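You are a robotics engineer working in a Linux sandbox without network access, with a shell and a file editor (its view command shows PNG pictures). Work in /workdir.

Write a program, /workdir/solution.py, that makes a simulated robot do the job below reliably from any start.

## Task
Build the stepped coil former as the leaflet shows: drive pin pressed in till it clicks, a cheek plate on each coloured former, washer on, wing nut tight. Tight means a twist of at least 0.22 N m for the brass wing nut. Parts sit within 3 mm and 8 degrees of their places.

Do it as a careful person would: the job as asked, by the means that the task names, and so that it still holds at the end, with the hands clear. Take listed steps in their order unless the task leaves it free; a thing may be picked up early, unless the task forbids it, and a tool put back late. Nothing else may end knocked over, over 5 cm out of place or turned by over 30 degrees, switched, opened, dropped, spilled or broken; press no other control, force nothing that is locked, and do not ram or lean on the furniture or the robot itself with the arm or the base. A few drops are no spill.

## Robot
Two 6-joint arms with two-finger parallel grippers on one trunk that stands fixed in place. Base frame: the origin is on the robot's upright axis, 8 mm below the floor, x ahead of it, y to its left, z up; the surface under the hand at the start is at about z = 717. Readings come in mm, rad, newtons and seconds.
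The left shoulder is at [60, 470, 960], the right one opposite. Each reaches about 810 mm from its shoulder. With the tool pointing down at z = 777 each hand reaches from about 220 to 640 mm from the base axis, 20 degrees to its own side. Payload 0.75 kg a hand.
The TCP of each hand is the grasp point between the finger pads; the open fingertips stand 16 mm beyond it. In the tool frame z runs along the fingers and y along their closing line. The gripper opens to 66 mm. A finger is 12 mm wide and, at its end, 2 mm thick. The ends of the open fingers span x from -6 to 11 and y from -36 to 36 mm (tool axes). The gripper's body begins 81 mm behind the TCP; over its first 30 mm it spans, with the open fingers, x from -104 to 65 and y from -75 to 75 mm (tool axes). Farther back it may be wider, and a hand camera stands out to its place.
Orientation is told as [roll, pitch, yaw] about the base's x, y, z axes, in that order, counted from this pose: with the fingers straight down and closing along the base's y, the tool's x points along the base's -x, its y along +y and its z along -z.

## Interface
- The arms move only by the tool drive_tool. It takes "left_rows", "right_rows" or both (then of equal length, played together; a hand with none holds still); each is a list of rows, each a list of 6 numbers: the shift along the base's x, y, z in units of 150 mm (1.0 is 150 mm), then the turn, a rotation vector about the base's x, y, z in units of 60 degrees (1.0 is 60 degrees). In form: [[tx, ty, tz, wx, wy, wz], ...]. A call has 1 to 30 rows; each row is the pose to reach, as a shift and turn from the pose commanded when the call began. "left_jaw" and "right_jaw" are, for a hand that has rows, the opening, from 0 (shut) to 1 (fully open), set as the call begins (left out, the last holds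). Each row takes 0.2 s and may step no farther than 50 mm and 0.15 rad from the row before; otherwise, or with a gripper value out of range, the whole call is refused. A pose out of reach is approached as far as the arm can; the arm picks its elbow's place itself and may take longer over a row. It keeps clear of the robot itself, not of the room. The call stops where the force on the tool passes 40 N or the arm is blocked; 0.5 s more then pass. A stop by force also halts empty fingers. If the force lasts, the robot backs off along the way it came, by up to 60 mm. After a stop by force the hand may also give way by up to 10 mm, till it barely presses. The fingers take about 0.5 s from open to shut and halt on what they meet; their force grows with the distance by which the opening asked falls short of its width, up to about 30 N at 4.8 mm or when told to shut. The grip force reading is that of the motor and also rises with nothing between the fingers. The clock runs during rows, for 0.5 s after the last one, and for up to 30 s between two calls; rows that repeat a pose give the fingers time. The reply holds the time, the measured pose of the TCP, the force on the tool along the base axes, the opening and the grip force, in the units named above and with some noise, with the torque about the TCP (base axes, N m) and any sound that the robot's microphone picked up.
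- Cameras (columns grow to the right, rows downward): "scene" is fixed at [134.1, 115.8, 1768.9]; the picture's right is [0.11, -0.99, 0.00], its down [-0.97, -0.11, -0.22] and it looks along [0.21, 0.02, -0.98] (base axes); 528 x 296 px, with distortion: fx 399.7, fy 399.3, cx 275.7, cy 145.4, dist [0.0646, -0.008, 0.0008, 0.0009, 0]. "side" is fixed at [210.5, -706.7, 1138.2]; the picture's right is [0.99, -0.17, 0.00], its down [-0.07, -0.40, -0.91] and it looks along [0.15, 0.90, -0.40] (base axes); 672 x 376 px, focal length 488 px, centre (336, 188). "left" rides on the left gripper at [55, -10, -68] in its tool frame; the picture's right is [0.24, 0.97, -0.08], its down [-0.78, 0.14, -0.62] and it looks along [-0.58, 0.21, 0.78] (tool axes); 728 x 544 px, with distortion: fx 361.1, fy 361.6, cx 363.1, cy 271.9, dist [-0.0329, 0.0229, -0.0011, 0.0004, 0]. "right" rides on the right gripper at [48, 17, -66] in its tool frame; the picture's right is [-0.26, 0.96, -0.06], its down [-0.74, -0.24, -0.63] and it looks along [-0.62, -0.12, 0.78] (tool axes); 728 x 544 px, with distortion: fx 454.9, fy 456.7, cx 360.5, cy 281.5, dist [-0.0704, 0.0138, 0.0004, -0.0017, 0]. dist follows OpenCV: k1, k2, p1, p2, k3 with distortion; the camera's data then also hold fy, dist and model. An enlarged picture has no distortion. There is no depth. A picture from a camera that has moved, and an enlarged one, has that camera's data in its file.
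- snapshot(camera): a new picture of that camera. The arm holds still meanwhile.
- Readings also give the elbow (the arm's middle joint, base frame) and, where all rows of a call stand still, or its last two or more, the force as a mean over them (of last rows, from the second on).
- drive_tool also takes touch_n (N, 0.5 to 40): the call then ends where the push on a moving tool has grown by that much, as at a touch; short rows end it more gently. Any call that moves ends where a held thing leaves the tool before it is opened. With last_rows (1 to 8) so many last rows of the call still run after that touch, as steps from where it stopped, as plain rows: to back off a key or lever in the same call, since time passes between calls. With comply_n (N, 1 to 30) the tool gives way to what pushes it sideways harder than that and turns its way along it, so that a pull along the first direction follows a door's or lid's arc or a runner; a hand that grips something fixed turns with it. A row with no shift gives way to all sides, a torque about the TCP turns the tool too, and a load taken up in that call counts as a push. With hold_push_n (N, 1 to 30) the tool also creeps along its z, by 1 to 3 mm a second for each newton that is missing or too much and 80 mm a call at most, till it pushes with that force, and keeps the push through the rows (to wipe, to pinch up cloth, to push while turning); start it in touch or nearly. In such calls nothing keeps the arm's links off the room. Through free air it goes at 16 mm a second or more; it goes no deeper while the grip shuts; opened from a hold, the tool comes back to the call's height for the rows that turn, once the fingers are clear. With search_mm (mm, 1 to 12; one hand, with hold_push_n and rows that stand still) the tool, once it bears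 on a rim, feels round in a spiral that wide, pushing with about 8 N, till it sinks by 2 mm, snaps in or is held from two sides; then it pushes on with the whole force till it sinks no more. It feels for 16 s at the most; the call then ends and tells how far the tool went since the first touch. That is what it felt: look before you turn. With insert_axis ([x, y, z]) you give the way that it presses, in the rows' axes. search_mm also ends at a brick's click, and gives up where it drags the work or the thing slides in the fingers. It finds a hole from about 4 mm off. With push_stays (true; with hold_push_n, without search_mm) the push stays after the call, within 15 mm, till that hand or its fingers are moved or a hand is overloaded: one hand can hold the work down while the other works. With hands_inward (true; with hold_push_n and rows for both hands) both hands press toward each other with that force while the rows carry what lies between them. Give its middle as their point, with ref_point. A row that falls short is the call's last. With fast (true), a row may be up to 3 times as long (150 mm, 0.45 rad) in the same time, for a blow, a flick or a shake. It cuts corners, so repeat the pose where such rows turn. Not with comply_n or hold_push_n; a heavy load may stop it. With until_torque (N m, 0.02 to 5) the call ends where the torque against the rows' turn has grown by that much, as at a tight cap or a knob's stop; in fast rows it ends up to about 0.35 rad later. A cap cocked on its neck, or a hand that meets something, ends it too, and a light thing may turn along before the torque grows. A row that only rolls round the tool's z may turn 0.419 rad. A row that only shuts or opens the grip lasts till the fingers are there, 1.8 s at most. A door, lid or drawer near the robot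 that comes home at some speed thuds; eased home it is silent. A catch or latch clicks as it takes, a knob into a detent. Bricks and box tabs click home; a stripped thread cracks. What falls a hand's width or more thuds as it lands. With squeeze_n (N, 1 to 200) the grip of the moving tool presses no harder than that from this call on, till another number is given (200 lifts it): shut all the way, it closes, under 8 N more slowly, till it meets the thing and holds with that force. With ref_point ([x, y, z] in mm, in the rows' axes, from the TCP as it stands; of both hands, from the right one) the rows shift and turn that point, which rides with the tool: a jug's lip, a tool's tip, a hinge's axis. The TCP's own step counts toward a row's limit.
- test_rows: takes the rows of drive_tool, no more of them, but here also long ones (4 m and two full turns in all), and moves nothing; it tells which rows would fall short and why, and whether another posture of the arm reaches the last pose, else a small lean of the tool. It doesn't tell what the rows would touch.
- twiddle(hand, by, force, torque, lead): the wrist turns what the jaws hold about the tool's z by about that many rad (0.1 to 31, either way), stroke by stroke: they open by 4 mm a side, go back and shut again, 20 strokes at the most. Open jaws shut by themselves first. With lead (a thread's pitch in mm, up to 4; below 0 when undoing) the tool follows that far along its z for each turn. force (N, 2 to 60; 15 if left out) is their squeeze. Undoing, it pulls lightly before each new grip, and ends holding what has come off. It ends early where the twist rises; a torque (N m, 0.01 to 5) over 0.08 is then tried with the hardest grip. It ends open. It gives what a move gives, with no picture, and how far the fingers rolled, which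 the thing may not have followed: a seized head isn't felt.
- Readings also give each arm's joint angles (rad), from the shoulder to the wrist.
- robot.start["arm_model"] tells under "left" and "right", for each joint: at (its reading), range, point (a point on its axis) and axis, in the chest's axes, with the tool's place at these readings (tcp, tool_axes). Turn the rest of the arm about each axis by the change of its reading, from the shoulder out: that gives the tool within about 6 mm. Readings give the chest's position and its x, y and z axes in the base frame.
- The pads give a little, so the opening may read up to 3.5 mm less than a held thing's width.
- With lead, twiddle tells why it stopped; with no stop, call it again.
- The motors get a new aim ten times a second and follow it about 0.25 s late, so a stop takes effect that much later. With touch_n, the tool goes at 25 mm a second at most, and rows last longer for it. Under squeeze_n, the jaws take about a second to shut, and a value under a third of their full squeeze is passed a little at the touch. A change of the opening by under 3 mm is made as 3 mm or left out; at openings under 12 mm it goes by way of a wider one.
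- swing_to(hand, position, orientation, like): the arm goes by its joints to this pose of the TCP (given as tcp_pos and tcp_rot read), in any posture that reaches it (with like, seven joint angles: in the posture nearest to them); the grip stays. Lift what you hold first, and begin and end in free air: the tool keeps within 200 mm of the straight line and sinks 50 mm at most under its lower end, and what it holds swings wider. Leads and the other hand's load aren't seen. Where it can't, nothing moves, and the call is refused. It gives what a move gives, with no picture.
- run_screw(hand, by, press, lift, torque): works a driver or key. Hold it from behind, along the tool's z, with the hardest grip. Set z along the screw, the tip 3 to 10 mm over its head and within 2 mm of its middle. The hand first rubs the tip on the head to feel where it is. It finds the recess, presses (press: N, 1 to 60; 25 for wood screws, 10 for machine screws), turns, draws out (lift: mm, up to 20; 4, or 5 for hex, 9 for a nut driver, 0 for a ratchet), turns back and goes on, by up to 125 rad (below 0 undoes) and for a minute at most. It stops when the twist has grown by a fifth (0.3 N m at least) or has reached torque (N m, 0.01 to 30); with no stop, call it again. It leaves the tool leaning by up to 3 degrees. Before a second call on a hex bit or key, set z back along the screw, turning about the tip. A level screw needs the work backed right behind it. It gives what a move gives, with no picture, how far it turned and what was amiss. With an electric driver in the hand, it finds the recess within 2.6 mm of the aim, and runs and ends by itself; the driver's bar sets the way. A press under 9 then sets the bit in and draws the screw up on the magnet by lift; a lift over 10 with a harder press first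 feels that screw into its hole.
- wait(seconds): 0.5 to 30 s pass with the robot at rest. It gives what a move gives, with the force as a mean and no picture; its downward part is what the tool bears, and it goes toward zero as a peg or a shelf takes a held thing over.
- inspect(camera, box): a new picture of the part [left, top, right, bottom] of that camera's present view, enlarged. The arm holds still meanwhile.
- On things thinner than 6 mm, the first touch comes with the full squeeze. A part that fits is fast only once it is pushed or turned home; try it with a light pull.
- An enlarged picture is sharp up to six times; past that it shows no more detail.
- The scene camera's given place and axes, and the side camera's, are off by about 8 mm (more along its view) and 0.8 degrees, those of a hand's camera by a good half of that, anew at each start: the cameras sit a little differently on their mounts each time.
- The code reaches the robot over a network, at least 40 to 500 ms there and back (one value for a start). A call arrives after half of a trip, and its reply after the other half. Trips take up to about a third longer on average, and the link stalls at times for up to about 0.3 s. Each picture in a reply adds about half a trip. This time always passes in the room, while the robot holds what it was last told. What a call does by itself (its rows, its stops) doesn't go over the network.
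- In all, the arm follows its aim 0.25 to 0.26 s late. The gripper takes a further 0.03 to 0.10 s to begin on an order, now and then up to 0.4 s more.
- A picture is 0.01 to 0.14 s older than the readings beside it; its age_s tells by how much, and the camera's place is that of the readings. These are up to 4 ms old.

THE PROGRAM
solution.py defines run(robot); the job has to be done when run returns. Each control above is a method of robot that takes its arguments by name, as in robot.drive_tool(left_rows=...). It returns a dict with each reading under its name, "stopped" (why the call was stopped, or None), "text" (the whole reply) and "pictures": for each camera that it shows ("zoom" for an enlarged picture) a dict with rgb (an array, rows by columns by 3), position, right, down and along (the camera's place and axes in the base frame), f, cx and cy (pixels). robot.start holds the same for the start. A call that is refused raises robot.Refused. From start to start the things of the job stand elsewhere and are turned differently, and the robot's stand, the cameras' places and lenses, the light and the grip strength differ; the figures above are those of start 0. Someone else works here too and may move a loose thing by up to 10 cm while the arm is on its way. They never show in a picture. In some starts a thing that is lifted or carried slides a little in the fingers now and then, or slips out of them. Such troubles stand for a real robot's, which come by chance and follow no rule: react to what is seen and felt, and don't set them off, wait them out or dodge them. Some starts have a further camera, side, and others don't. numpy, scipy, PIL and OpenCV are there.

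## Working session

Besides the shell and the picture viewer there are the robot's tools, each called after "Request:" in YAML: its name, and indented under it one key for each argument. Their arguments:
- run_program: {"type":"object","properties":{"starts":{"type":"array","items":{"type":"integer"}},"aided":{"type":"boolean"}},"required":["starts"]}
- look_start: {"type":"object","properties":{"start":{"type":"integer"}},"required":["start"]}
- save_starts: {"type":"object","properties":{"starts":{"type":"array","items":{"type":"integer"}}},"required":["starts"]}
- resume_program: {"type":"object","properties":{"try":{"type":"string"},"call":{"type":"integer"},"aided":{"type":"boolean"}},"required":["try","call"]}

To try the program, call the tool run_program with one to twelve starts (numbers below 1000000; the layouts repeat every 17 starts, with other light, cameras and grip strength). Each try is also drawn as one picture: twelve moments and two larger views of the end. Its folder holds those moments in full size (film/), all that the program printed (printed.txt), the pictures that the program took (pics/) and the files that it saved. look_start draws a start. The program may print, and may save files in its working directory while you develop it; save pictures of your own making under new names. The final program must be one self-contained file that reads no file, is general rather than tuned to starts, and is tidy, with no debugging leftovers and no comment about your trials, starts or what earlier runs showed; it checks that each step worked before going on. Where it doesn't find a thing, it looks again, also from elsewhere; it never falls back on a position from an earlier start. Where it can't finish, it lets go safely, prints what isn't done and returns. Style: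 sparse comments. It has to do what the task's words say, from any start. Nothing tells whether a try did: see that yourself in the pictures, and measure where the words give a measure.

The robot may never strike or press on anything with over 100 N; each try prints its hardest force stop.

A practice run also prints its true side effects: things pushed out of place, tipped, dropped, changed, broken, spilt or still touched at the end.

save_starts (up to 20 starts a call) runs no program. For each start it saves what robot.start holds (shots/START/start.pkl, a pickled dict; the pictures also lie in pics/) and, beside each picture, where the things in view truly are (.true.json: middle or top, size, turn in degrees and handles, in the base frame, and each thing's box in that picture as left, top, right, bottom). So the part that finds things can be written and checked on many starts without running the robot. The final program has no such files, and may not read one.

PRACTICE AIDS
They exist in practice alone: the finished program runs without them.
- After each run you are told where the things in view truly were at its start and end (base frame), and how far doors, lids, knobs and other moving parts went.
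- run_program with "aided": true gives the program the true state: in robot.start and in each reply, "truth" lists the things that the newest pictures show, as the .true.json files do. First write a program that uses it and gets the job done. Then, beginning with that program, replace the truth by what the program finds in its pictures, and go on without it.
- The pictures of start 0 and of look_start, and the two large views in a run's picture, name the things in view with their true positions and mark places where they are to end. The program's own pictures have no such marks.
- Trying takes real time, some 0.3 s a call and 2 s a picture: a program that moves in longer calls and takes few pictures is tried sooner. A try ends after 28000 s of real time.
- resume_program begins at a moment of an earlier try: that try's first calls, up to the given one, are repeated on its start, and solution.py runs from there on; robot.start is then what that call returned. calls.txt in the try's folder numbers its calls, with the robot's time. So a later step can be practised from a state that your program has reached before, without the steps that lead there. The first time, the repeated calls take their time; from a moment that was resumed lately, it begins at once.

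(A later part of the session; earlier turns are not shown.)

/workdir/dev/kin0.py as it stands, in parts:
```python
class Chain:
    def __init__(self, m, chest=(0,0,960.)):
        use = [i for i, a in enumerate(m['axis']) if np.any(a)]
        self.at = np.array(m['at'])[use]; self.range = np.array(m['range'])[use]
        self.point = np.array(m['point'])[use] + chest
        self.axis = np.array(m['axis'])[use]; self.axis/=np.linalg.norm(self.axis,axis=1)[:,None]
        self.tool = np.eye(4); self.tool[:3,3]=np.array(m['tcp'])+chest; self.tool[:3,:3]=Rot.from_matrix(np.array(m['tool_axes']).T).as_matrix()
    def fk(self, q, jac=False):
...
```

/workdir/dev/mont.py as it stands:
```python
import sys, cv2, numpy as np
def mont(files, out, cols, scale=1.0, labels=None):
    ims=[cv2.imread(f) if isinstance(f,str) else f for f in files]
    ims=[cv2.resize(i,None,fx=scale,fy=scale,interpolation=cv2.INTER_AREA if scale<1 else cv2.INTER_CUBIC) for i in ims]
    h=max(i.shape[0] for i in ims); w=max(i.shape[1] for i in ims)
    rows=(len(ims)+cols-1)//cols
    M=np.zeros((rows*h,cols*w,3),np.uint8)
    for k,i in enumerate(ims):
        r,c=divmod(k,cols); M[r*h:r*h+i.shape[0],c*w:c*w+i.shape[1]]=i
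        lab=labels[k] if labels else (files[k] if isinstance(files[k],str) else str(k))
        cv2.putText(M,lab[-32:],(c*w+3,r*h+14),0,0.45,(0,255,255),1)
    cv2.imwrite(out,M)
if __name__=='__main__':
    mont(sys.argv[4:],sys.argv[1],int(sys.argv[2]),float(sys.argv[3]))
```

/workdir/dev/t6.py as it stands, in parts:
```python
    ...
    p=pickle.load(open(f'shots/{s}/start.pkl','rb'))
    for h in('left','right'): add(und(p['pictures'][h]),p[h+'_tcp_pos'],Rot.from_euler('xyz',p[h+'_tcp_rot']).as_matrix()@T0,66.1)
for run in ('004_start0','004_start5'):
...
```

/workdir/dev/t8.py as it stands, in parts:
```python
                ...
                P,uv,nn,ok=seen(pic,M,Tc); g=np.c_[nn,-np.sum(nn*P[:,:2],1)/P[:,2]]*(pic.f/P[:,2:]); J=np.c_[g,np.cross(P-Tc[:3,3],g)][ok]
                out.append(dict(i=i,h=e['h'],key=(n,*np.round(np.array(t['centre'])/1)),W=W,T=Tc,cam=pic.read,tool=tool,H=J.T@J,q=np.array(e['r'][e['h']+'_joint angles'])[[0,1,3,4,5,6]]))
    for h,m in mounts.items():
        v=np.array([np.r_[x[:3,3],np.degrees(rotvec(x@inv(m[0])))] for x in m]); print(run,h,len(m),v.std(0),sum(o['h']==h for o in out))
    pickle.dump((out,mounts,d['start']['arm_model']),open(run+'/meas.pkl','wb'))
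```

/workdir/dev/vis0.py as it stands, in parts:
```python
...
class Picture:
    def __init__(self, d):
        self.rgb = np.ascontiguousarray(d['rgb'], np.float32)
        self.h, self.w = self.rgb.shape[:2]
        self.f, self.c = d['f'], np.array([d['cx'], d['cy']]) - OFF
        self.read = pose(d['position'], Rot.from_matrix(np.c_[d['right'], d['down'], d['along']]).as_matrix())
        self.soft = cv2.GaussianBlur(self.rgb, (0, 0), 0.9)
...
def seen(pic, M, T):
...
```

View /workdir/v/m2.png

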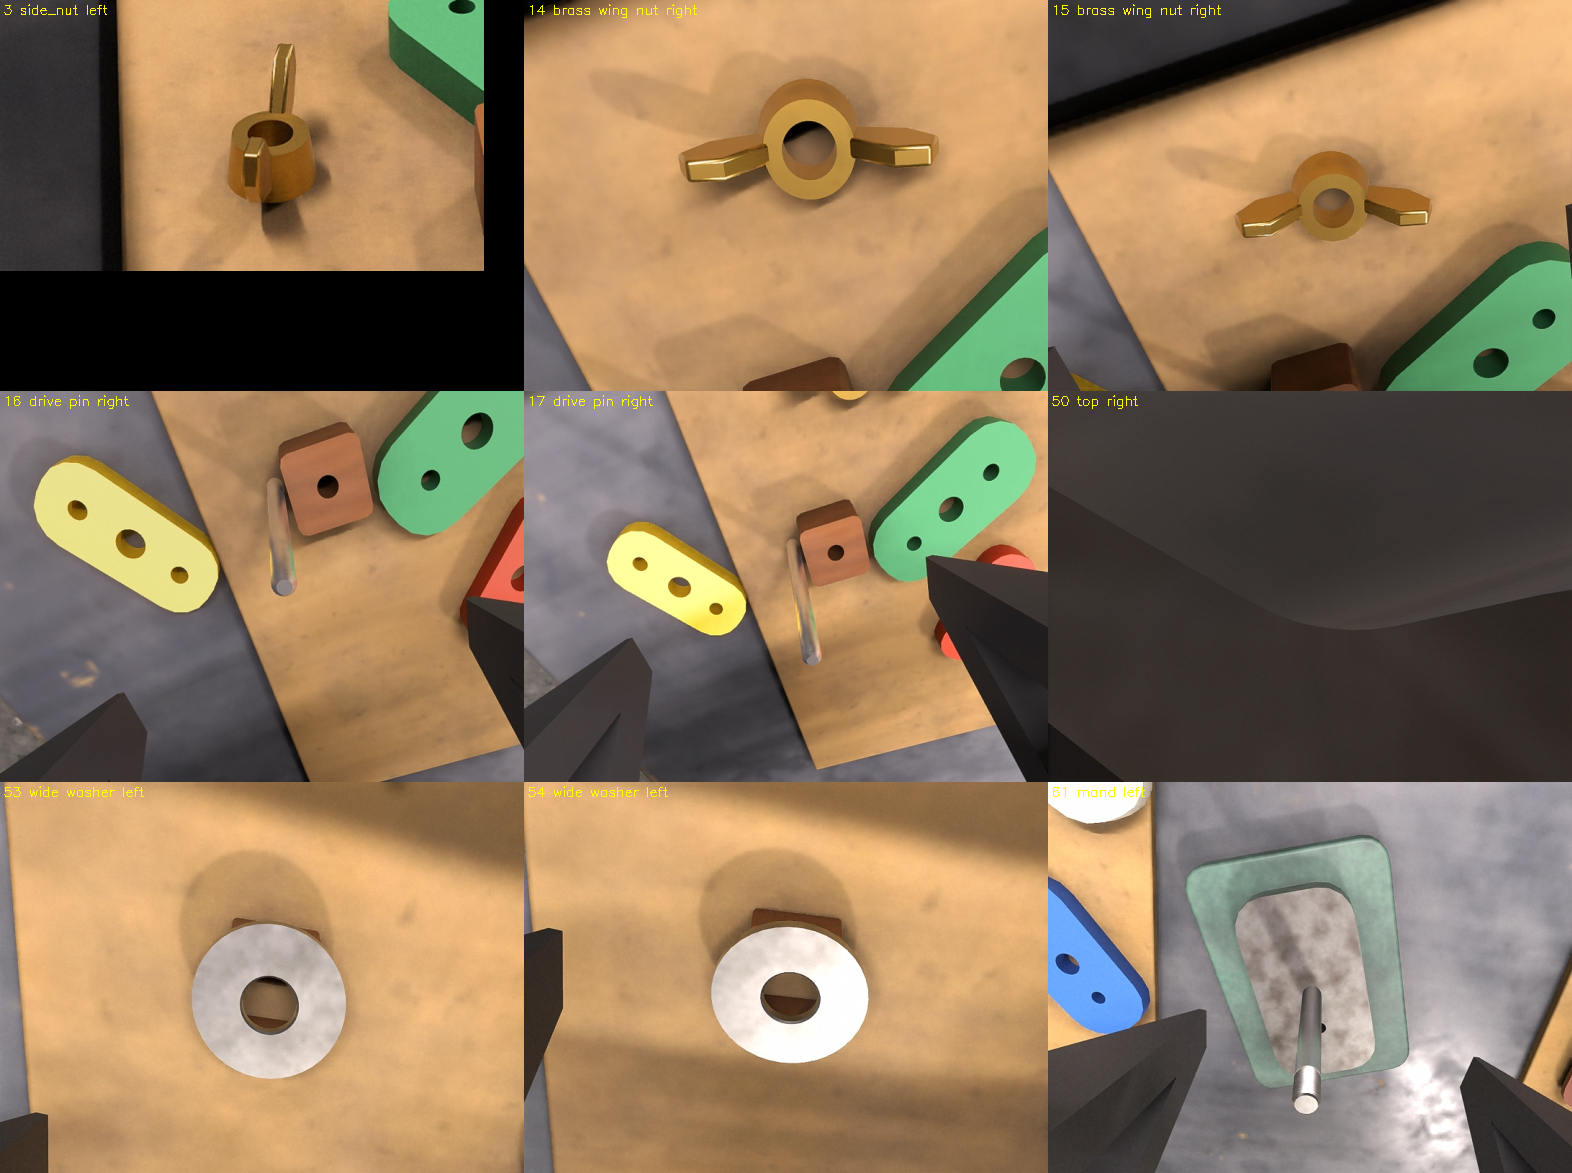

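```bash
mkdir -p /workdir/src && cd /workdir && cat > src/p1.py <<'EOF'
"""Builds the stepped coil former: drive pin, formers and cheek plates, washer, wing nut.

Lengths are in mm and poses are 4x4 matrices. Things are located by fitting their edges in the
hand cameras' pictures; the same fits calibrate the arms, whose readings are some degrees off.
"""
from collections import namedtuple
from functools import lru_cache
from itertools import product

import cv2
import numpy as np
from numpy.linalg import inv, norm
from scipy.spatial.transform import Rotation

PI = np.pi
UP = np.array([0.0, 0.0, 1.0])
DOWNWARD = np.diag([-1.0, 1.0, -1.0, 1.0])
OPEN = 66.0
TIP = 17.0
PAD_X = 2.3

# Nominal length, width, corner radius and height; all things share one measured scale.
SIZES = {
    'white': (88, 46, 19.3, 12), 'blue': (81, 41, 17.2, 12), 'green': (74, 36, 15.1, 12),
    'yellow': (67, 31, 13.0, 12), 'red': (60, 26, 10.9, 12), 'cheek': (100, 56, 16, 4),
    'washer': (30, 30, 15, 3), 'nut': (50, 21, 10, 12), 'pin': (6, 6, 3, 94),
    'mandrel': (130, 100, 12, 30),
}
FORMERS = ('white', 'blue', 'green', 'yellow', 'red')
PIN_X, PIN_TOP, POST_TOP = 20.0, 80.0, 95.7


# ---------------------------------------------------------------- poses

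def unit(v):
    v = np.asarray(v, float)
    return v / (norm(v, axis=-1, keepdims=True) + 1e-12)


def shift(x=0.0, y=0.0, z=0.0):
    T = np.eye(4)
    T[:3, 3] = x, y, z
    return T


def turn(x=0.0, y=0.0, z=0.0):
    T = np.eye(4)
    T[:3, :3] = cv2.Rodrigues(np.array([x, y, z], float))[0]
    return T


def exp6(d):
    return shift(*d[:3]) @ turn(*d[3:])


def log6(T):
    return np.r_[T[:3, 3], Rotation.from_matrix(T[:3, :3]).as_rotvec()]


def at(T):
    return T[:3, 3].copy()


def carry(T, points):
    return np.asarray(points, float) @ T[:3, :3].T + T[:3, 3]


def gap6(A, B):
    """Shift and turn from pose B to pose A, along the base axes."""
    return np.r_[at(A) - at(B), log6(A @ inv(B))[3:]]


def heading(T):
    return np.arctan2(T[1, 0], T[0, 0])


def lean(T):
    return np.arccos(min(abs(T[2, 2]), 1.0))


def level(T):
    return shift(*at(T)) @ turn(z=heading(T))


def wrap(angle, period=2 * PI):
    return (angle + period / 2) % period - period / 2


def facing_like(T, other):
    return T if abs(wrap(heading(T) - heading(other))) < PI / 2 else T @ turn(z=PI)


# ---------------------------------------------------------------- shapes

# lines: point, tangent, face normal, tube radius. solids: x, length, width, corner, bottom, top.
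Shape = namedtuple('Shape', 'lines solids')


def edges(points, tangents, normals=UP, tube=0.0):
    n = len(points)
    columns = [np.broadcast_to(c, (n, 3)) for c in (points, tangents, normals)]
    return np.c_[np.hstack(columns), np.full(n, tube)]


def line(p, q, n, normal=(0, 0, 0), tube=0.0):
    p, q = np.array(p, float), np.array(q, float)
    return edges(p + np.outer((np.arange(n) + 0.5) / n, q - p), unit(q - p), normal, tube)


def ring(r, z, x=0.0, n=24, flank=None):
    a = (np.arange(n) + 0.5) * 2 * PI / n
    out = np.c_[np.cos(a), np.sin(a), 0 * a]
    return edges(r * out + [x, 0, z], np.cross(UP, out), UP if flank is None else unit(out + flank * UP))


def rod(r, bottom, top, x=0.0, n=12):
    return np.vstack([line((x, 0, bottom), (x, 0, top), n, tube=t) for t in (r, -r)])


def outline(length, width, r, z, lower=False, facets=4):
    corners = []
    for k, (sx, sy) in enumerate([(1, 1), (-1, 1), (-1, -1), (1, -1)]):
        a = (k + np.arange(facets + 1) / facets) * PI / 2
        x, y = sx * (length / 2 - r) + r * np.cos(a), sy * (width / 2 - r) + r * np.sin(a)
        corners += list(np.c_[x, y, 0 * a + z])
    sides = zip(corners, corners[1:] + corners[:1])
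    return np.vstack([line(p, q, int(np.clip(norm(q - p) / 3.5, 2, 14)),
                           np.cross(unit(q - p), UP) if lower else UP) for p, q in sides])


def plate(kind, z=0.0):
    length, width, r, height = SIZES[kind]
    if kind == 'washer':
        lines = [ring(15, z, n=48), ring(5.5, z, n=32), ring(15, z - 3, flank=0)]
    else:
        lines = [outline(length, width, r, z), outline(length, width, r, z - height, True),
                 ring(5.3, z), ring(3.3, z, PIN_X, 16), ring(3.3, z, -PIN_X, 16)]
    return lines, [(0, length, width, r, z - height, z)]


def wing_nut(g=(8.75, 5.15, 10.5, 12, 2, 17, 23, 10, 0, 25, 4, 18, -5)):
    top, bore, foot, height, half, x0, x1, crest, root, x2, z2, x3, z3 = g
    lines = [ring(top, 0, n=40), ring(bore, 0, n=32), ring(foot, -height, n=32, flank=0.15)]
    for sx, sy in product((1, -1), repeat=2):
        rim = np.array([(top, half, root), (x0, half, crest), (x1, half, crest), (x2, half, z2),
                        (x3, half, z3)]) * [sx, sy, 1]
        lines += [line(rim[0], rim[1], 6), line(rim[1], rim[2], 5),
                  line(rim[3], rim[4], 5, (0, sy, 0))]
    return lines, [(0, 2 * top, 2 * top, top, -height, 0)]


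def mandrel(stack):
    lines = [outline(100, 58, 16, 0), outline(100, 58, 16, -14, True), ring(3.93, POST_TOP, n=32)]
    solids = [(0, 100, 58, 16, -14, 0), (0, 10, 10, 5, 0, POST_TOP)]
    z = 0
    for kind in stack[1:]:
        z += SIZES[kind][3]
        more = plate(kind, z)
        lines, solids = lines + more[0], solids + more[1]
    lines.append(rod(5, z + 3, POST_TOP - 2))
    if stack:
        solids.append((PIN_X, 6, 6, 3, 0, PIN_TOP))
    else:
        lines.append(ring(3.05, 0, PIN_X))
    return lines, solids


@lru_cache(maxsize=None)
def shape(kind, scale, stack=()):
    """The edges of a thing, about the middle of its top face (of the mandrel: of its foot's)."""
    if kind == 'mandrel':
        lines, solids = mandrel(stack)
    elif kind == 'nut':
        lines, solids = wing_nut()
    elif kind == 'pin':
        lines, solids = [rod(3, -92, -2, n=30), ring(1.9, 0, n=20)], [(0, 6, 6, 3, -94, 0)]
    else:
        lines, solids = plate(kind)
    return Shape(np.vstack(lines) * np.r_[[scale] * 3, [1] * 6, scale], np.array(solids) * scale)


def finger_corners(opening, side, height):
    inner, outer = opening / 2 + 0.094 * height, opening / 2 + 1.68 + 0.435 * height
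    back, front = -2.725 - 0.347 * height, 7.315 + 0.202 * height
    return np.array([(x, side * y, TIP - height) for x in (back, front) for y in (inner, outer)])


def fingers(opening):
    lines = []
    for side in (1, -1):
        tip, low, high = (finger_corners(opening, side, h) for h in (0, 22, 30))
        lines += [line(tip[0], tip[2], 8), line(tip[0], high[0], 16), line(tip[3], low[3], 16)]
    return Shape(np.vstack(lines), [])


def outside(points, length, width, r):
    """Distance of points from a rounded rectangle, negative within it."""
    d = np.abs(points[..., :2]) - [length / 2 - r, width / 2 - r]
    return norm(np.maximum(d, 0), axis=-1) + np.minimum(d.max(-1), 0) - r


def hidden(points, eye, solids):
    out = np.zeros(len(points), bool)
    slope = (eye - points) / np.maximum(eye[2] - points[:, 2:], 1)
    for x, length, width, r, bottom, top in solids:
        under = points[:, 2] < top - 0.5
        rise = np.linspace(np.maximum(bottom - points[under, 2], 0.4), top - points[under, 2], 12)
        ray = points[under] + rise[..., None] * slope[under] - [x, 0, 0]
        out[under] |= outside(ray, length, width, r).min(0) < -0.45
    return out
EOF
cat > src/p2.py <<'EOF'


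# ---------------------------------------------------------------- pictures

Fit = namedtuple('Fit', 'pose quality shown info')
FREE = (30, 30, 30, 0.2, 0.2, 0.2)
FLAT = (30, 30, 30, 0.002, 0.002, 0.2)


class Picture:
    """An undistorted picture; cam is the best known pose of its camera."""

    def __init__(self, data):
        self.rgb = np.ascontiguousarray(data['rgb'], np.float32)
        self.soft = cv2.GaussianBlur(self.rgb, (0, 0), 0.9)
        self.f, self.centre = data['f'], np.array([data['cx'], data['cy']]) - 0.5
        self.cam = shift(*data['position'])
        self.cam[:3, :3] = Rotation.from_matrix(np.c_[data['right'], data['down'], data['along']]).as_matrix()
        self.clear = np.pad(np.ones(np.array(self.rgb.shape[:2]) - 6, np.uint8), 3)
        self.arm = self.q = None

    def pixels(self, points):
        """Where points, given in the camera's frame, are shown."""
        return self.f * points[..., :2] / np.maximum(points[..., 2:], 1.0) + self.centre

    def sample(self, uv, image=None):
        uv = np.clip(uv, -9999, 9999).astype(np.float32)
        return cv2.remap(self.soft if image is None else image, uv, None, cv2.INTER_LINEAR,
                         borderMode=cv2.BORDER_REPLICATE)

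    def shows(self, uv):
        k = np.clip(np.round(uv), 0, np.array(self.clear.shape[::-1]) - 1).astype(int)
        return self.clear[k[..., 1], k[..., 0]] > 0

    def cover(self, points):
        """Marks what the convex hull of these points, in the camera's frame, hides."""
        uv = self.pixels(points[points[:, 2] > 8])
        if len(uv) > 2:
            hull = cv2.convexHull(np.round(uv).astype(np.int32))
            cv2.fillConvexPoly(self.clear, hull, 0)
            cv2.polylines(self.clear, [hull], True, 0, int(self.f / 40))


def project(pic, lines, T):
    """Points, pixels and picture normals of edges at the pose T in the camera's frame."""
    points, tangents = carry(T, lines[:, :3]), lines[:, 3:6] @ T[:3, :3].T
    points = points + lines[:, 9:] * unit(np.cross(tangents, points))
    uv = pic.pixels(points)
    along = unit(pic.pixels(points + 0.1 * tangents) - uv)
    return points, uv, np.c_[along[:, 1], -along[:, 0]]


def visible(pic, model, T):
    """The edges that the picture can show, and their share of those that face the camera."""
    points, uv, _ = project(pic, model.lines, T)
    eye, own, normals = at(inv(T)), carry(inv(T), points), model.lines[:, 6:9]
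    facing = (np.sum(normals * unit(eye - own), 1) > 0.06) | ~normals.any(1)
    facing &= ~hidden(own, eye, model.solids)
    shown = facing & pic.shows(uv) & (points[:, 2] > 15)
    return model.lines[shown], shown.sum() / max(facing.sum(), 1)


def edge_peaks(pic, uv, normals, reach):
    """Offsets of the three strongest edges across each point, and how far each is trusted."""
    steps = np.arange(-reach - 2, reach + 2.1)
    along = np.c_[-normals[:, 1], normals[:, 0]][:, None]
    across = uv[:, None] + steps[None, :, None] * normals[:, None]
    strips = [pic.sample(across + k * along) for k in (-3, -1.5, 0, 1.5, 3)]
    profile = np.mean(strips, 0)
    slope = norm(profile[:, 2:] - profile[:, :-2], axis=2) / 2
    slope -= 0.08 * norm(strips[4] + strips[3] - strips[1] - strips[0], axis=2)[:, 1:-1]
    a, b, c = slope[:, :-2], slope[:, 1:-1], slope[:, 2:]
    power = np.where((b >= a) & (b > c) & pic.shows(across[:, 2:-2]), b, 0)
    offset = steps[2:-2] + np.clip(0.5 * (a - c) / np.minimum(a - 2 * b + c, -1e-6), -0.5, 0.5)
    best = np.argsort(-power, 1)[:, :3]
    offset, power = np.take_along_axis(offset, best, 1), np.take_along_axis(power, best, 1)
    return offset, np.clip((power - 1.5) / 3, 0, 1) * (0.3 + 0.7 * power / (np.abs(power[:, :1]) + 1e-6))


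def fit(pics, model, guess, slack=FREE, reach=4.0):
    """Moves a shape onto the edges within reach; slack tells how far each of its axes may stray."""
    T, prior = guess.copy(), np.diag(np.array(slack, float) ** -2)
    for span in (reach, reach / 2, reach / 4, 0):
        targets, shown = [], 0
        for pic in pics:
            view = inv(pic.cam)
            lines, share = visible(pic, model, view @ T)
            if len(lines) > 8:
                points, uv, normals = project(pic, lines, view @ T)
                pixels = int(np.clip(span * pic.f / points[:, 2].mean(), 3, 60))
                targets.append((pic, view, lines, uv, normals, pixels, *edge_peaks(pic, uv, normals, pixels)))
                shown = max(shown, share)
        if not targets:
            return Fit(T, 0.0, 0.0, prior)
        for narrow in (2, 3, 4, 6):
            info, pull, hits = np.zeros((6, 6)), np.zeros(6), []
            for pic, view, lines, uv0, normals, pixels, offset, trust in targets:
                C, sigma = view @ T, max(pixels / narrow, 0.7)
                points, uv, _ = project(pic, lines, C)
                miss = offset - np.sum((uv - uv0) * normals, 1)[:, None]
                weight = trust / (1 + (miss / sigma) ** 2) ** 2
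                pick = np.arange(len(miss)), np.argmax(weight, 1)
                miss, weight = miss[pick], weight[pick]
                g = np.c_[normals, -np.sum(normals * points[:, :2], 1) / points[:, 2]] * pic.f / points[:, 2:]
                J = np.c_[g @ C[:3, :3], np.cross(points - at(C), g) @ C[:3, :3]]
                info += J.T @ (J * weight[:, None]) / sigma ** 2
                pull += J.T @ (weight * miss) / sigma ** 2
                hits.append((np.abs(miss) < 1.2) & (weight > 0.01))
            T = T @ exp6(np.linalg.solve(info + prior, pull - prior @ log6(inv(guess) @ T)))
    return Fit(T, np.concatenate(hits).mean(), shown, info)


def edge_maps(pic, xs, ys, z):
    """The picture laid on a level plane, as edge strengths in 12 directions."""
    points = carry(inv(pic.cam), np.stack([*np.meshgrid(xs, ys), np.full((len(ys), len(xs)), z)], -1))
    uv = pic.pixels(points)
    blur = 0.35 * pic.f * (xs[1] - xs[0]) / max(pic.cam[2, 3] - z, 50)
    image = pic.sample(uv, cv2.GaussianBlur(pic.rgb, (0, 0), max(blur, 0.6)))
    valid = cv2.erode((pic.shows(uv) & (points[..., 2] > 20)).astype(np.uint8), np.ones((3, 3)))
    gx, gy = cv2.Sobel(image, -1, 1, 0) / 8, cv2.Sobel(image, -1, 0, 1) / 8
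    xx, yy, xy = (gx * gx).sum(2), (gy * gy).sum(2), (gx * gy).sum(2)
    power, maps = valid * (xx + yy) / (xx + yy + 50), []
    for angle in np.arange(12) * PI / 6:
        match = 0.5 + 0.5 * ((xx - yy) * float(np.cos(angle)) + 2 * xy * float(np.sin(angle))) / (xx + yy + 1e-3)
        spread = cv2.dilate(power * np.square(match * match), np.ones((2, 2)))
        maps.append(cv2.GaussianBlur(spread, (0, 0), 0.7))
    return maps


def scan(pic, models, middle, half, step=2.0, count=3, period=PI):
    """For each shape, the level poses about middle at which its top edges fit the picture best."""
    pad = int(70 / step)
    n = int(half / step)
    grid = np.arange(-n - pad, n + pad + 1) * step
    xs, ys, size = grid + middle[0], grid + middle[1], 2 * n + 1
    maps, results = {}, []
    for model in models:
        lines = model.lines
        flat = (np.abs(lines[:, 5]) < 0.01) & (np.abs(lines[:, 6:8]).max(1) < 0.01)
        lines = lines[flat & ~hidden(lines[:, :3], 1e5 * UP, model.solids)][::2]
        heights = np.round(lines[:, 2])
        for z in set(heights) - set(maps):
            maps[z] = edge_maps(pic, xs, ys, middle[2] + z)
        turns = max(int(period * norm(lines[:, :2], axis=1).max() / (1.8 * step)), 1)
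        best, best_yaw = np.zeros((2, size, size), np.float32)
        for yaw in np.arange(turns) * period / turns:
            cells = np.round(carry(turn(z=yaw), lines[:, :3])[:, :2] / step + 0.5).astype(int) + pad
            ways = np.round((np.arctan2(lines[:, 4], lines[:, 3]) + yaw) * 12 / PI + 6).astype(int) % 12
            score = np.zeros((size, size), np.float32)
            for (x, y), way, z in zip(cells, ways, heights):
                score += maps[z][way][y:y + size, x:x + size]
            best_yaw[score > best] = yaw
            np.maximum(best, score, out=best)
        found = []
        for _ in range(count):
            y, x = np.unravel_index(np.argmax(best), best.shape)
            if best[y, x] > 0.25 * len(lines):
                found.append(shift(xs[x + pad], ys[y + pad], middle[2]) @ turn(z=best_yaw[y, x]))
            cv2.circle(best, (int(x), int(y)), int(14 / step), 0, -1)
        results.append(found)
    return results
EOF
cat > dev/lib.py <<'EOF'
import sys,pickle,glob,time,os
for f in sorted(glob.glob('/workdir/src/p[1-9].py')): exec(compile(open(f).read(),f,'exec'))
from mont import mont
np.set_printoptions(precision=2,suppress=True,linewidth=200)
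def draw(pic,items,im=None):
    im=pic.rgb[...,::-1].astype(np.uint8).copy() if im is None else im
    e=cv2.morphologyEx(pic.clear,cv2.MORPH_GRADIENT,np.ones((2,2)))>0; im[e]=(255,255,0)
    for M,T in items:
        C=inv(pic.cam)@T; L,_=visible(pic,M,C)
        if len(L):
          for u in project(pic,L,C)[1]: cv2.circle(im,tuple(int(v) for v in np.round(u*16)),20,(255,0,255),-1,cv2.LINE_AA,4)
    return im
KIND={'mandrel':'mandrel','brown':'cheek','wide':'washer','drive':'pin','brass':'nut',**{k:k for k in FORMERS}}
def truth(tr,s=0.96):
    out=[]
    for t in tr:
        k=KIND.get(t['name'].split()[0])
        if k:
            z=t['foot_top_z'][0]+SIZES[k][3]*s if k in('mandrel','nut') else t['centre'][2]+SIZES[k][3]*s/2
            out.append((k,shift(*t['centre'][:2],z)@turn(z=np.radians(t['yaw'])),t.get('tilt')))
    return out
def tscale(tr):
    v=[t['size'][0]/130 for t in tr if t['name'].startswith('mandrel')]+[t['size'][0]/100 for t in tr if t['name'].startswith('brown')][:1]+[t['size'][0]/SIZES[t['name'].split()[0]][0] for t in tr if t['name'].endswith('former')]
    return float(np.mean(v))
EOF
cat > dev/u1.py <<'EOF'
from lib import *
from scipy.optimize import least_squares
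# nut shape from all views
obs=[]
for run in ['004_start0','004_start5']+[f'007_start{i}' for i in (2,6,8,13,14)]:
    d=pickle.load(open(f'runs/{run}/rec.pkl','rb')); tr=d['start']['truth']; s=tscale(tr)
    W=[T for k,T,_ in truth(tr,s) if k=='nut'][0]; M=shape('nut',s)
    for i,e in enumerate(d['log']):
        pic=Picture(e['pic']); dist=norm(at(pic.cam)-at(W))
        if e['h']!='right' or pic.f/dist<1.7 or visible(pic,M,inv(pic.cam)@W)[1]<0.99: continue
        c=scan(pic,[M],at(W),40,1.0)[0]
        if not c: print(run,i,'none'); continue
        f=max((fit([pic],M,T,(30,30,30,.05,.05,.3),2.5) for T in c),key=lambda f:f.quality)
        print(run,i,round(pic.f/dist,1),round(f.quality,2),gap6(f.pose,facing_like(W,f.pose)))
        obs.append((pic,f.pose,s,f.quality,run,i))
pickle.dump([(o[1:]) for o in obs],open('/tmp/nut.pkl','wb'))
ims=[]
for pic,T,s,q,run,i in obs[:24]:
    im=draw(pic,[(shape('nut',s),T)]); C=inv(pic.cam)@T; u=pic.pixels(at(C)); r=int(35*pic.f/C[2,3])
    ims.append(cv2.resize(cv2.getRectSubPix(im,(2*r,2*r),tuple(map(float,u))),(260,260)))
mont(ims,'v/m1.png',6)
EOF
time python3 dev/u1.py
```

```text
004_start0 14 7.1 0.67 [ 6.09  1.94 -5.16 -0.02 -0.03 -0.12]
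004_start0 15 5.8 0.76 [ 5.71  3.93 -6.04 -0.02 -0.03  0.04]
004_start5 14 6.2 0.78 [ 0.88  9.15  4.84 -0.03 -0.05  0.04]
004_start5 15 5.6 0.79 [-0.22 11.19  5.52 -0.03 -0.05  0.04]
004_start5 16 3.6 0.85 [ 4.27 12.08  2.51 -0.01 -0.04  0.06]
004_start5 17 3.0 0.87 [ 3.54 14.46  2.76 -0.01 -0.05  0.06]
004_start5 18 2.6 0.88 [ 3.78 14.36  2.26 -0.02 -0.05  0.06]
004_start5 19 4.4 0.65 [ 3.17 14.5   3.76 -0.02 -0.05  0.07]
007_start2 6 1.9 0.68 [-5.65 -0.17  2.82 -0.02  0.04 -0.13]
007_start6 16 1.8 0.89 [13.15  9.74  0.73  0.02 -0.05 -0.04]
007_start13 10 1.9 0.79 [-1.93 -2.76 10.73  0.03  0.06  0.02]
007_start13 17 1.8 0.91 [-1.34 -4.47  6.12  0.04  0.04  0.  ]
007_start13 25 1.8 0.86 [-7.29 -0.    4.73  0.03  0.08 -0.01]
real	0m4.143s
user	0m3.256s
sys	0m0.911s
```

View /workdir/v/m1.png

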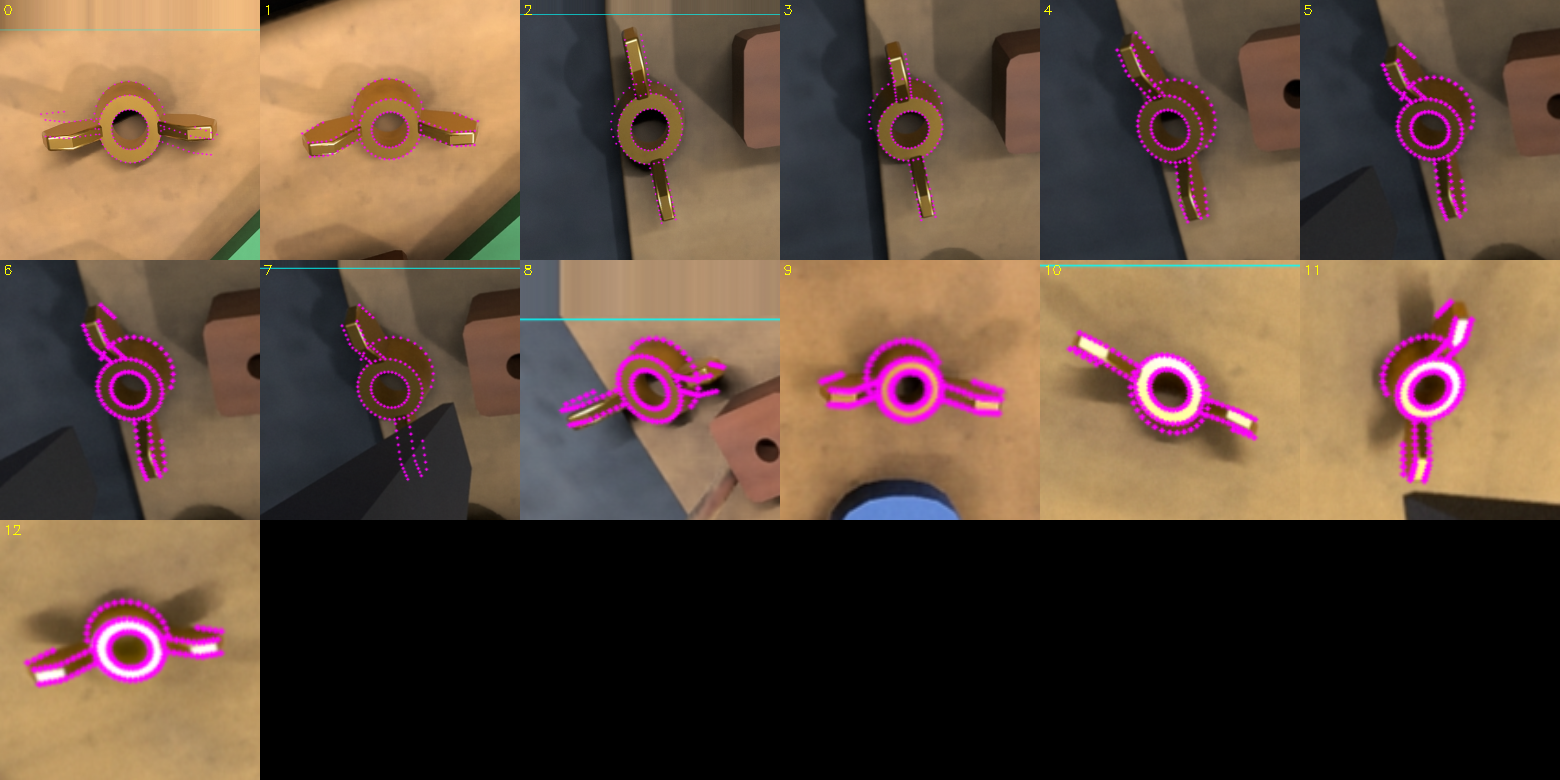

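```bash
cd /workdir && python3 - <<'EOF'
s=open('src/p2.py').read()
s=s.replace("""        flat = (np.abs(lines[:, 5]) < 0.01) & (np.abs(lines[:, 6:8]).max(1) < 0.01)
        lines = lines[flat & ~hidden(lines[:, :3], 1e5 * UP, model.solids)][::2]
        heights = np.round(lines[:, 2])
""","""        upper = (np.abs(lines[:, 5]) < 0.9) & (np.abs(lines[:, 6:8]).max(1) < 0.01)
        lines = lines[upper & ~hidden(lines[:, :3], 1e5 * UP, model.solids)][::2]
        heights = 3 * np.round(lines[:, 2] / 3)
""")
open('src/p2.py','w').write(s)
EOF
cat > src/p3.py <<'EOF'


# ---------------------------------------------------------------- arms

class Trouble(Exception):
    """A step did not work."""


JOINTS = [0, 1, 3, 4, 5, 6]
ERROR_SPREAD = np.array([0.04, 0.02, 0.02, 0.04, 0.04, 0.04, 5, 5, 5, 0.02, 0.02, 0.02, 2, 2, 2, 0.01, 0.01, 0.01])


class Arm:
    """One arm. Poses are those of the true fingers; q holds the joint angles as read."""

    def __init__(self, robot, side):
        self.robot, self.side = robot, side
        model, chest = robot.start['arm_model'][side], np.array(robot.start['chest position'])
        self.zero, self.limits = np.array(model['at'])[JOINTS], np.array(model['range'])[JOINTS]
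        self.points, self.axes = np.array(model['point'])[JOINTS] + chest, unit(np.array(model['axis'])[JOINTS])
        self.flange = shift(*(model['tcp'] + chest))
        self.flange[:3, :3] = Rotation.from_matrix(np.transpose(model['tool_axes'])).as_matrix()
        self.shoulder = self.points[1]
        self.out = np.sign(self.shoulder[1])
        self.error = np.zeros(18)
        self.play = np.array([6, 12, 5, 2, 1, 5]) * 1e-3
        self.lead = np.zeros(6)
        self.read(robot.start)
        self.given_mount = self.mount = inv(self.forward(self.q)[0]) @ Picture(robot.start['pictures'][side]).cam
        self.load = self.grip = None

    def read(self, reply):
        T = shift(*reply[self.side + '_tcp_pos'])
        T[:3, :3] = Rotation.from_euler('xyz', reply[self.side + '_tcp_rot']).as_matrix()
        self.q = self.solve(T @ DOWNWARD, np.array(reply[self.side + '_joint angles'])[JOINTS])[0]
        self.width, self.force = reply[self.side + '_width'], np.array(reply[self.side + '_force'])
        return reply

    def forward(self, q):
        """Tool pose and Jacobian of the arm as it is drawn."""
        T, axes, points = np.eye(4), [], []
        for axis, point, angle in zip(self.axes, self.points, q - self.zero):
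            axes.append(T[:3, :3] @ axis)
            points.append(carry(T, point))
            joint = turn(*(axis * angle))
            joint[:3, 3] = point - joint[:3, :3] @ point
            T = T @ joint
        T = T @ self.flange
        return T, np.hstack([np.cross(axes, at(T) - points), axes]).T

    def solve(self, goal, q):
        for _ in range(30):
            T, J = self.forward(q)
            step = np.linalg.lstsq(J, gap6(goal, T), rcond=1e-7)[0]
            size = np.abs(step).max()
            q = q + step * min(1, 0.5 / (size + 1e-12))
            if size < 1e-5:
                return q, True
        return q, False

    def pose(self, q=None):
        q = self.q if q is None else q
        return exp6(self.error[6:12]) @ self.forward(q + self.error[:6])[0] @ exp6(self.error[12:])

    def joints(self, goal, near=None):
        """Joint readings that put the fingers at goal, or None where they cannot get there."""
        goal = inv(exp6(self.error[6:12])) @ goal @ inv(exp6(self.error[12:]))
        wrist = carry(goal @ inv(self.flange), self.points[4]) - self.shoulder
        if not 200 < norm(wrist) < 598:
            return None
        if near is None:
            near = np.array([0, 0.5, 1.3, 0, 1.2, 0])
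            reach = at(self.forward(near)[0]) - self.shoulder
            near[0] = wrap(np.arctan2(wrist[1], wrist[0]) - np.arctan2(reach[1], reach[0])) * self.axes[0, 2]
            T, J = self.forward(near)
            near[5] = wrap(heading(goal) - heading(T)) * np.sign(J[5, 5])
        q, found = self.solve(goal, near + self.error[:6])
        q = q - self.error[:6]
        q[5] = wrap(q[5])
        free = np.all((q > self.limits[:, 0] + 0.05) & (q < self.limits[:, 1] - 0.05))
        return q if found and free and q[4] > 0.15 else None

    def sensitivity(self, q, point):
        """How a thing seen at point shifts and turns with each of the arm's errors."""
        T, J = self.pose(q), self.forward(q + self.error[:6])[1]
        J = np.hstack([J, np.eye(6), np.kron(np.eye(2), T[:3, :3])])
        pivots = np.repeat([at(T), np.zeros(3), at(T)], 6, 0)
        J[:3] += np.cross(J[3:].T, point - pivots).T
        return J

    def adopt(self, data):
        pic = Picture(data)
        pic.arm, pic.q = self, self.solve(pic.cam @ inv(self.given_mount), self.q)[0]
        pic.cam = self.pose(pic.q) @ self.mount
        return pic

    def cover_fingers(self, pic):
        for side in (1, -1):
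            corners = np.vstack([finger_corners(self.width, side, h) for h in range(0, 100, 10)])
            pic.cover(carry(inv(self.mount), corners))

    def find_mount(self, pics):
        """Places the camera against the open fingers, which stand still in the mean picture."""
        mean = copy(pics[0])
        mean.soft = 16 * np.sqrt(np.mean([pic.soft for pic in pics], 0))
        mean.cam = self.given_mount
        slack = (10, 10, 10, 0.01, 0.01, 0.01)
        fits = [fit([mean], fingers(self.width), shift(x, y), slack, 7) for x, y in product((-7, 0, 7), repeat=2)]
        best = max(fits, key=lambda f: f.quality)
        if best.quality < 0.6:
            raise Trouble(f'the {self.side} camera does not show its fingers')
        self.mount = inv(best.pose) @ self.given_mount
        return best


Sighting = namedtuple('Sighting', 'pic mark seen info')


def calibrate(arms, sightings, scale):
    """Finds the arms' errors and the things' scale at which all sightings of each thing agree."""
    def placed(o):
        T = o.seen.copy()
        T[:3, 3] *= scale
        return o.pic.arm.pose(o.pic.q) @ o.pic.arm.mount @ T

    marks = {o.mark: level(placed(o)) for o in sightings}
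    first = 18 * len(arms) + 1
    column = {mark: first + 6 * k for k, mark in enumerate(marks)}
    floor = np.diag([0.15] * 3 + [0.0005] * 3) ** 2
    for tolerance in (400, 100, 30, 10, 5, 3, 3, 3):
        stiffness = np.r_[np.tile(ERROR_SPREAD, len(arms)) ** -2, 0.04 ** -2, np.full(6 * len(marks), 1e-6)]
        strain = np.r_[np.concatenate([arm.error for arm in arms]), scale - 0.97, np.zeros(6 * len(marks))]
        for mark, T in marks.items():
            tilt = log6(inv(level(T)) @ T)[3:5]
            k = column[mark] + 3
            strain[k:k + 2], stiffness[k:k + 2] = tilt, 1e6 / (1 + (norm(tilt) * 1e3 / tolerance) ** 2) ** 2
        H, pull, misses = np.diag(stiffness), -stiffness * strain, []
        for o in sightings:
            arm, T = o.pic.arm, placed(o)
            mark, own = marks[o.mark], np.kron(np.eye(2), T[:3, :3].T)
            J = np.zeros((6, len(pull)))
            k = 18 * arms.index(arm)
            J[:, k:k + 18] = arm.sensitivity(o.pic.q, at(T))
            J[:3, first - 1] = T[:3, :3] @ o.seen[:3, :3].T @ at(o.seen)
            J[:, column[o.mark]:column[o.mark] + 6] = -np.kron(np.eye(2), mark[:3, :3])
            J, miss = own @ J, own @ gap6(T, facing_like(mark, T))
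            weight = inv(inv(o.info) + floor)
            misses.append(miss)
            weight = weight / (1 + miss @ weight @ miss / tolerance ** 2)
            H += J.T @ weight @ J
            pull -= J.T @ weight @ miss
        step = np.linalg.solve(H, pull)
        for k, arm in enumerate(arms):
            arm.error = arm.error + step[18 * k:18 * k + 18]
        scale += step[first - 1]
        marks = {mark: T @ exp6(step[column[mark]:column[mark] + 6]) for mark, T in marks.items()}
    return round(scale, 4), marks, np.array(misses)
EOF
sed -i 's/^from functools import lru_cache/from copy import copy\nfrom functools import lru_cache/' src/p1.py
cat > dev/u2.py <<'EOF'
from lib import *
class Fake: pass
for run in sys.argv[1:]:
    d=pickle.load(open(run+'/rec.pkl','rb')); rb=Fake(); rb.start=d['start']; st=tscale(rb.start['truth'])
    arms=[Arm(rb,'left'),Arm(rb,'right')]; S=[]; t0=time.time(); s=0.96; allp=[]
    for arm in arms:
        pics=[]
        for e in d['log']:
            if e['h']==arm.side: arm.read(e['r']); pics.append(arm.adopt(e['pic'])); pics[-1].tr=e['r']['truth']
        f1=arm.find_mount(pics[::2]); f=arm.find_mount(pics[1::2]); print(run,arm.side,round(f.quality,2),log6(f.pose)*[1,1,1,57,57,57],gap6(f.pose,f1.pose)*[1,1,1,57,57,57])
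        n=0;miss=0
        for pic in pics:
            arm.cover_fingers(pic); pic.cam=arm.pose(pic.q)@arm.mount
            for k,W,tilt in truth(pic.tr,st):
                if k in('nut','pin','washer'): continue
                M=shape(k,s)
                if visible(pic,M,inv(pic.cam)@W)[1]<0.8 or norm(at(W)-at(pic.cam))>420: continue
                c=scan(pic,[M],at(W),45,2.5,2,2*PI if k=='mandrel' else PI)[0]; n+=1
                F=[fit([pic],M,T,FREE,6) for T in c]
                f=max(F,key=lambda f:f.quality) if F else None
                if f and f.quality>0.8 and f.shown>0.6:
                    C=inv(pic.cam)@f.pose; C[:3,3]/=s; S.append(Sighting(pic,(k,*np.round(at(W)[:2])),C,f.info))
                else: miss+=1
        print('   ',n,miss,round(time.time()-t0)); allp+=pics
    s,marks,m=calibrate(arms,S,s)
    print('s',s,st,'res',np.median(np.abs(m),0)*[1,1,1,57,57,57],np.percentile(np.abs(m),90,axis=0)*[1,1,1,57,57,57])
    for a in arms: print(a.error/ERROR_SPREAD)
    for p in allp: p.rgb=p.soft=p.clear=None
    for a in arms: a.robot=None
    pickle.dump((arms,S,s),open(run+'/cal.pkl','wb'))
EOF
time python3 dev/u2.py runs/007*
```

```text
runs/007_start1 left 1.0 [-6.54  3.33  6.06  0.16 -0.14 -0.13] [ 0.   -0.    0.01  0.03 -0.02 -0.  ]
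    64 16 3
runs/007_start1 right 1.0 [ 1.14 -1.36  9.26  0.24 -0.2   0.31] [-0.03  0.04  0.07  0.05 -0.02  0.05]
    87 8 7
s 0.9278 0.9299503198010662 res [0.22 0.3  1.07 0.73 0.7  0.22] [0.97 1.4  3.23 2.47 2.63 0.81]
[ 0.63 -0.34  0.48 -1.09 -1.04  0.22  0.01  0.64  0.06  0.42  0.05 -0.03  0.61 -0.08 -0.33  0.16 -0.38 -0.19]
[ 0.12 -0.05 -0.15 -1.26  0.92 -1.78 -0.01 -0.64 -0.06 -0.22  0.08 -0.21  0.41 -0.02 -0.63  0.02 -0.12 -0.67]
runs/007_start13 left 1.0 [-1.93 -0.4  -0.52  0.38 -0.08  0.2 ] [-0.01 -0.02  0.02 -0.05  0.   -0.02]
    71 2 3
runs/007_start13 right 1.0 [ 3.69 -3.43 -2.47 -0.42 -0.42 -0.03] [ 0.01 -0.04 -0.05 -0.09  0.01 -0.07]
    74 3 6
s 0.9633 0.9638122707525694 res [0.19 0.27 0.68 0.64 0.56 0.24] [1.15 1.45 2.83 1.77 1.77 0.78]
[-0.   -0.24 -0.18  0.49 -0.48  0.99 -0.03 -0.12  0.06 -0.14  0.39  0.05  0.67  0.13 -0.28 -0.11 -0.26 -0.01]
[-0.16  0.21  0.15 -0.94 -0.53  0.71  0.03  0.12 -0.06 -0.29 -0.17  0.47  0.23 -0.02 -0.61 -0.27  0.18  0.18]
runs/007_start14 left 1.0 [ 4.6  -3.39 -7.76  0.02  0.07 -0.12] [-0.    0.01 -0.02 -0.01  0.02  0.01]
    74 28 3
runs/007_start14 right 1.0 [-2.9  -2.89 -1.3   0.22 -0.32 -0.66] [ 0.01 -0.02 -0.02 -0.01 -0.02 -0.05]
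    80 14 6
s 0.9263 0.9252975401482865 res [0.26 0.3  0.82 1.   0.52 0.29] [0.9  1.34 3.12 2.9  2.56 0.79]
[ 0.04  0.39  0.35 -1.41  0.86 -0.55 -0.04  0.28 -0.28  0.3  -0.49  0.03  0.58  0.07 -0.47  0.5   0.15  0.15]
[ 0.43  0.29  0.01 -0.12 -0.13  0.92  0.04 -0.28  0.28 -0.05 -0.22  0.03  0.34  0.   -0.62  0.38 -0.24  0.24]
runs/007_start2 left 1.0 [ 5.93 -6.88 -2.62  0.04  0.12 -0.16] [-0.   -0.01  0.01 -0.02 -0.02 -0.01]
    68 3 3
runs/007_start2 right 1.0 [ 0.81 -3.19  0.08  0.33 -0.03 -0.27] [ 0.    0.01 -0.    0.01 -0.02  0.02]
    58 0 6
s 0.9305 0.9299503198010662 res [0.13 0.15 0.42 0.43 0.39 0.14] [0.72 0.6  1.74 1.57 1.34 0.46]
[ 0.03  0.09 -0.26  0.48  0.46 -0.17 -0.11  0.08  0.02  0.04 -0.04  0.36  0.51  0.01 -0.5   0.43 -0.01 -0.01]
[ 0.02  0.39 -0.13 -0.35 -0.02 -0.65  0.11 -0.08 -0.02 -0.1  -0.53  0.02  0.4  -0.01 -0.35 -0.   -0.03 -0.06]
runs/007_start6 left 1.0 [ 0.96 -1.45 -3.86  0.43 -0.72 -0.48] [-0.01 -0.    0.02  0.01  0.02 -0.  ]
    78 0 3
runs/007_start6 right 1.0 [-2.17 -1.42 -4.56  0.11 -0.11 -0.35] [-0.01  0.02  0.02  0.02  0.01  0.04]
    76 2 7
s 0.979 0.9786979113347272 res [0.15 0.15 0.38 0.35 0.25 0.11] [0.51 0.58 1.71 1.34 0.86 0.34]
[ 0.17  0.01  0.03 -0.32  0.64 -0.48 -0.26  0.37 -0.07  0.14  0.02  0.38  0.56  0.03 -0.58  0.1   0.12  0.2 ]
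[ 0.26 -0.27 -0.03  0.27  1.23 -1.45  0.26 -0.37  0.07 -0.05  0.36 -0.32  0.56  0.23 -0.58  0.12 -0.32 -0.69]
runs/007_start8 left 1.0 [ 0.99 -2.91 -6.97  0.31 -0.6   0.45] [ 0.01 -0.    0.01 -0.   -0.02  0.01]
    74 23 3
runs/007_start8 right 1.0 [ 1.97 -1.84  2.44 -0.45  0.36  0.34] [-0.   -0.    0.02 -0.01  0.02  0.  ]
    82 2 7
s 0.9695 0.9682702452105437 res [0.14 0.14 0.46 0.36 0.37 0.17] [0.5  0.66 1.48 1.86 1.31 0.56]
[ 0.44 -0.12  0.13 -1.72  0.55 -0.35 -0.02  0.39 -0.58  0.36 -0.04 -0.13  0.5   0.13 -0.78  0.1   0.01  0.15]
[-0.52  0.09 -0.04  2.15 -0.17 -0.49  0.02 -0.39  0.58  0.15 -0.14 -0.3   0.56 -0.01 -0.59  0.01 -0.1  -0.05]
real	0m44.812s
user	0m42.819s
sys	0m2.160s
```

```bash
cd /workdir && python3 - <<'EOF'
s=open('src/p1.py').read()
s=s.replace("TIP = 17.0\nPAD_X = 2.3","TIP = 15.85\nPAD_X = 3.2").replace("-2.725 - 0.347 * height, 7.315 + 0.202 * height","-1.6 - 0.347 * height, 8.44 + 0.202 * height")
open('src/p1.py','w').write(s)
s=open('dev/u2.py').read()
s=s.replace("else: miss+=1","else: miss+=1; ims.append(draw(pic,[(M,f.pose)] if f else [])); labs.append(f'{k} {f.quality:.2f} {f.shown:.2f}' if f else k)").replace("class Fake: pass","class Fake: pass\nims=[];labs=[]")
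s+="\nk=max(len(ims)//12,1); mont(ims[::k][:12],'v/m1.png',4,0.55,labs[::k])\n"
open('dev/u2.py','w').write(s)
EOF
python3 dev/u2.py runs/007_start{1,14,8} | grep res
```

```text
s 0.9279 0.9299503198010662 res [0.26 0.31 0.99 0.75 0.55 0.25] [0.96 1.4  2.94 2.34 2.55 0.75]
s 0.926 0.9252975401482865 res [0.25 0.29 0.77 0.92 0.67 0.33] [0.92 1.28 3.37 3.19 3.03 0.93]
s 0.9692 0.9682702452105437 res [0.14 0.14 0.51 0.34 0.37 0.16] [0.55 0.79 1.57 1.85 1.34 0.56]
```

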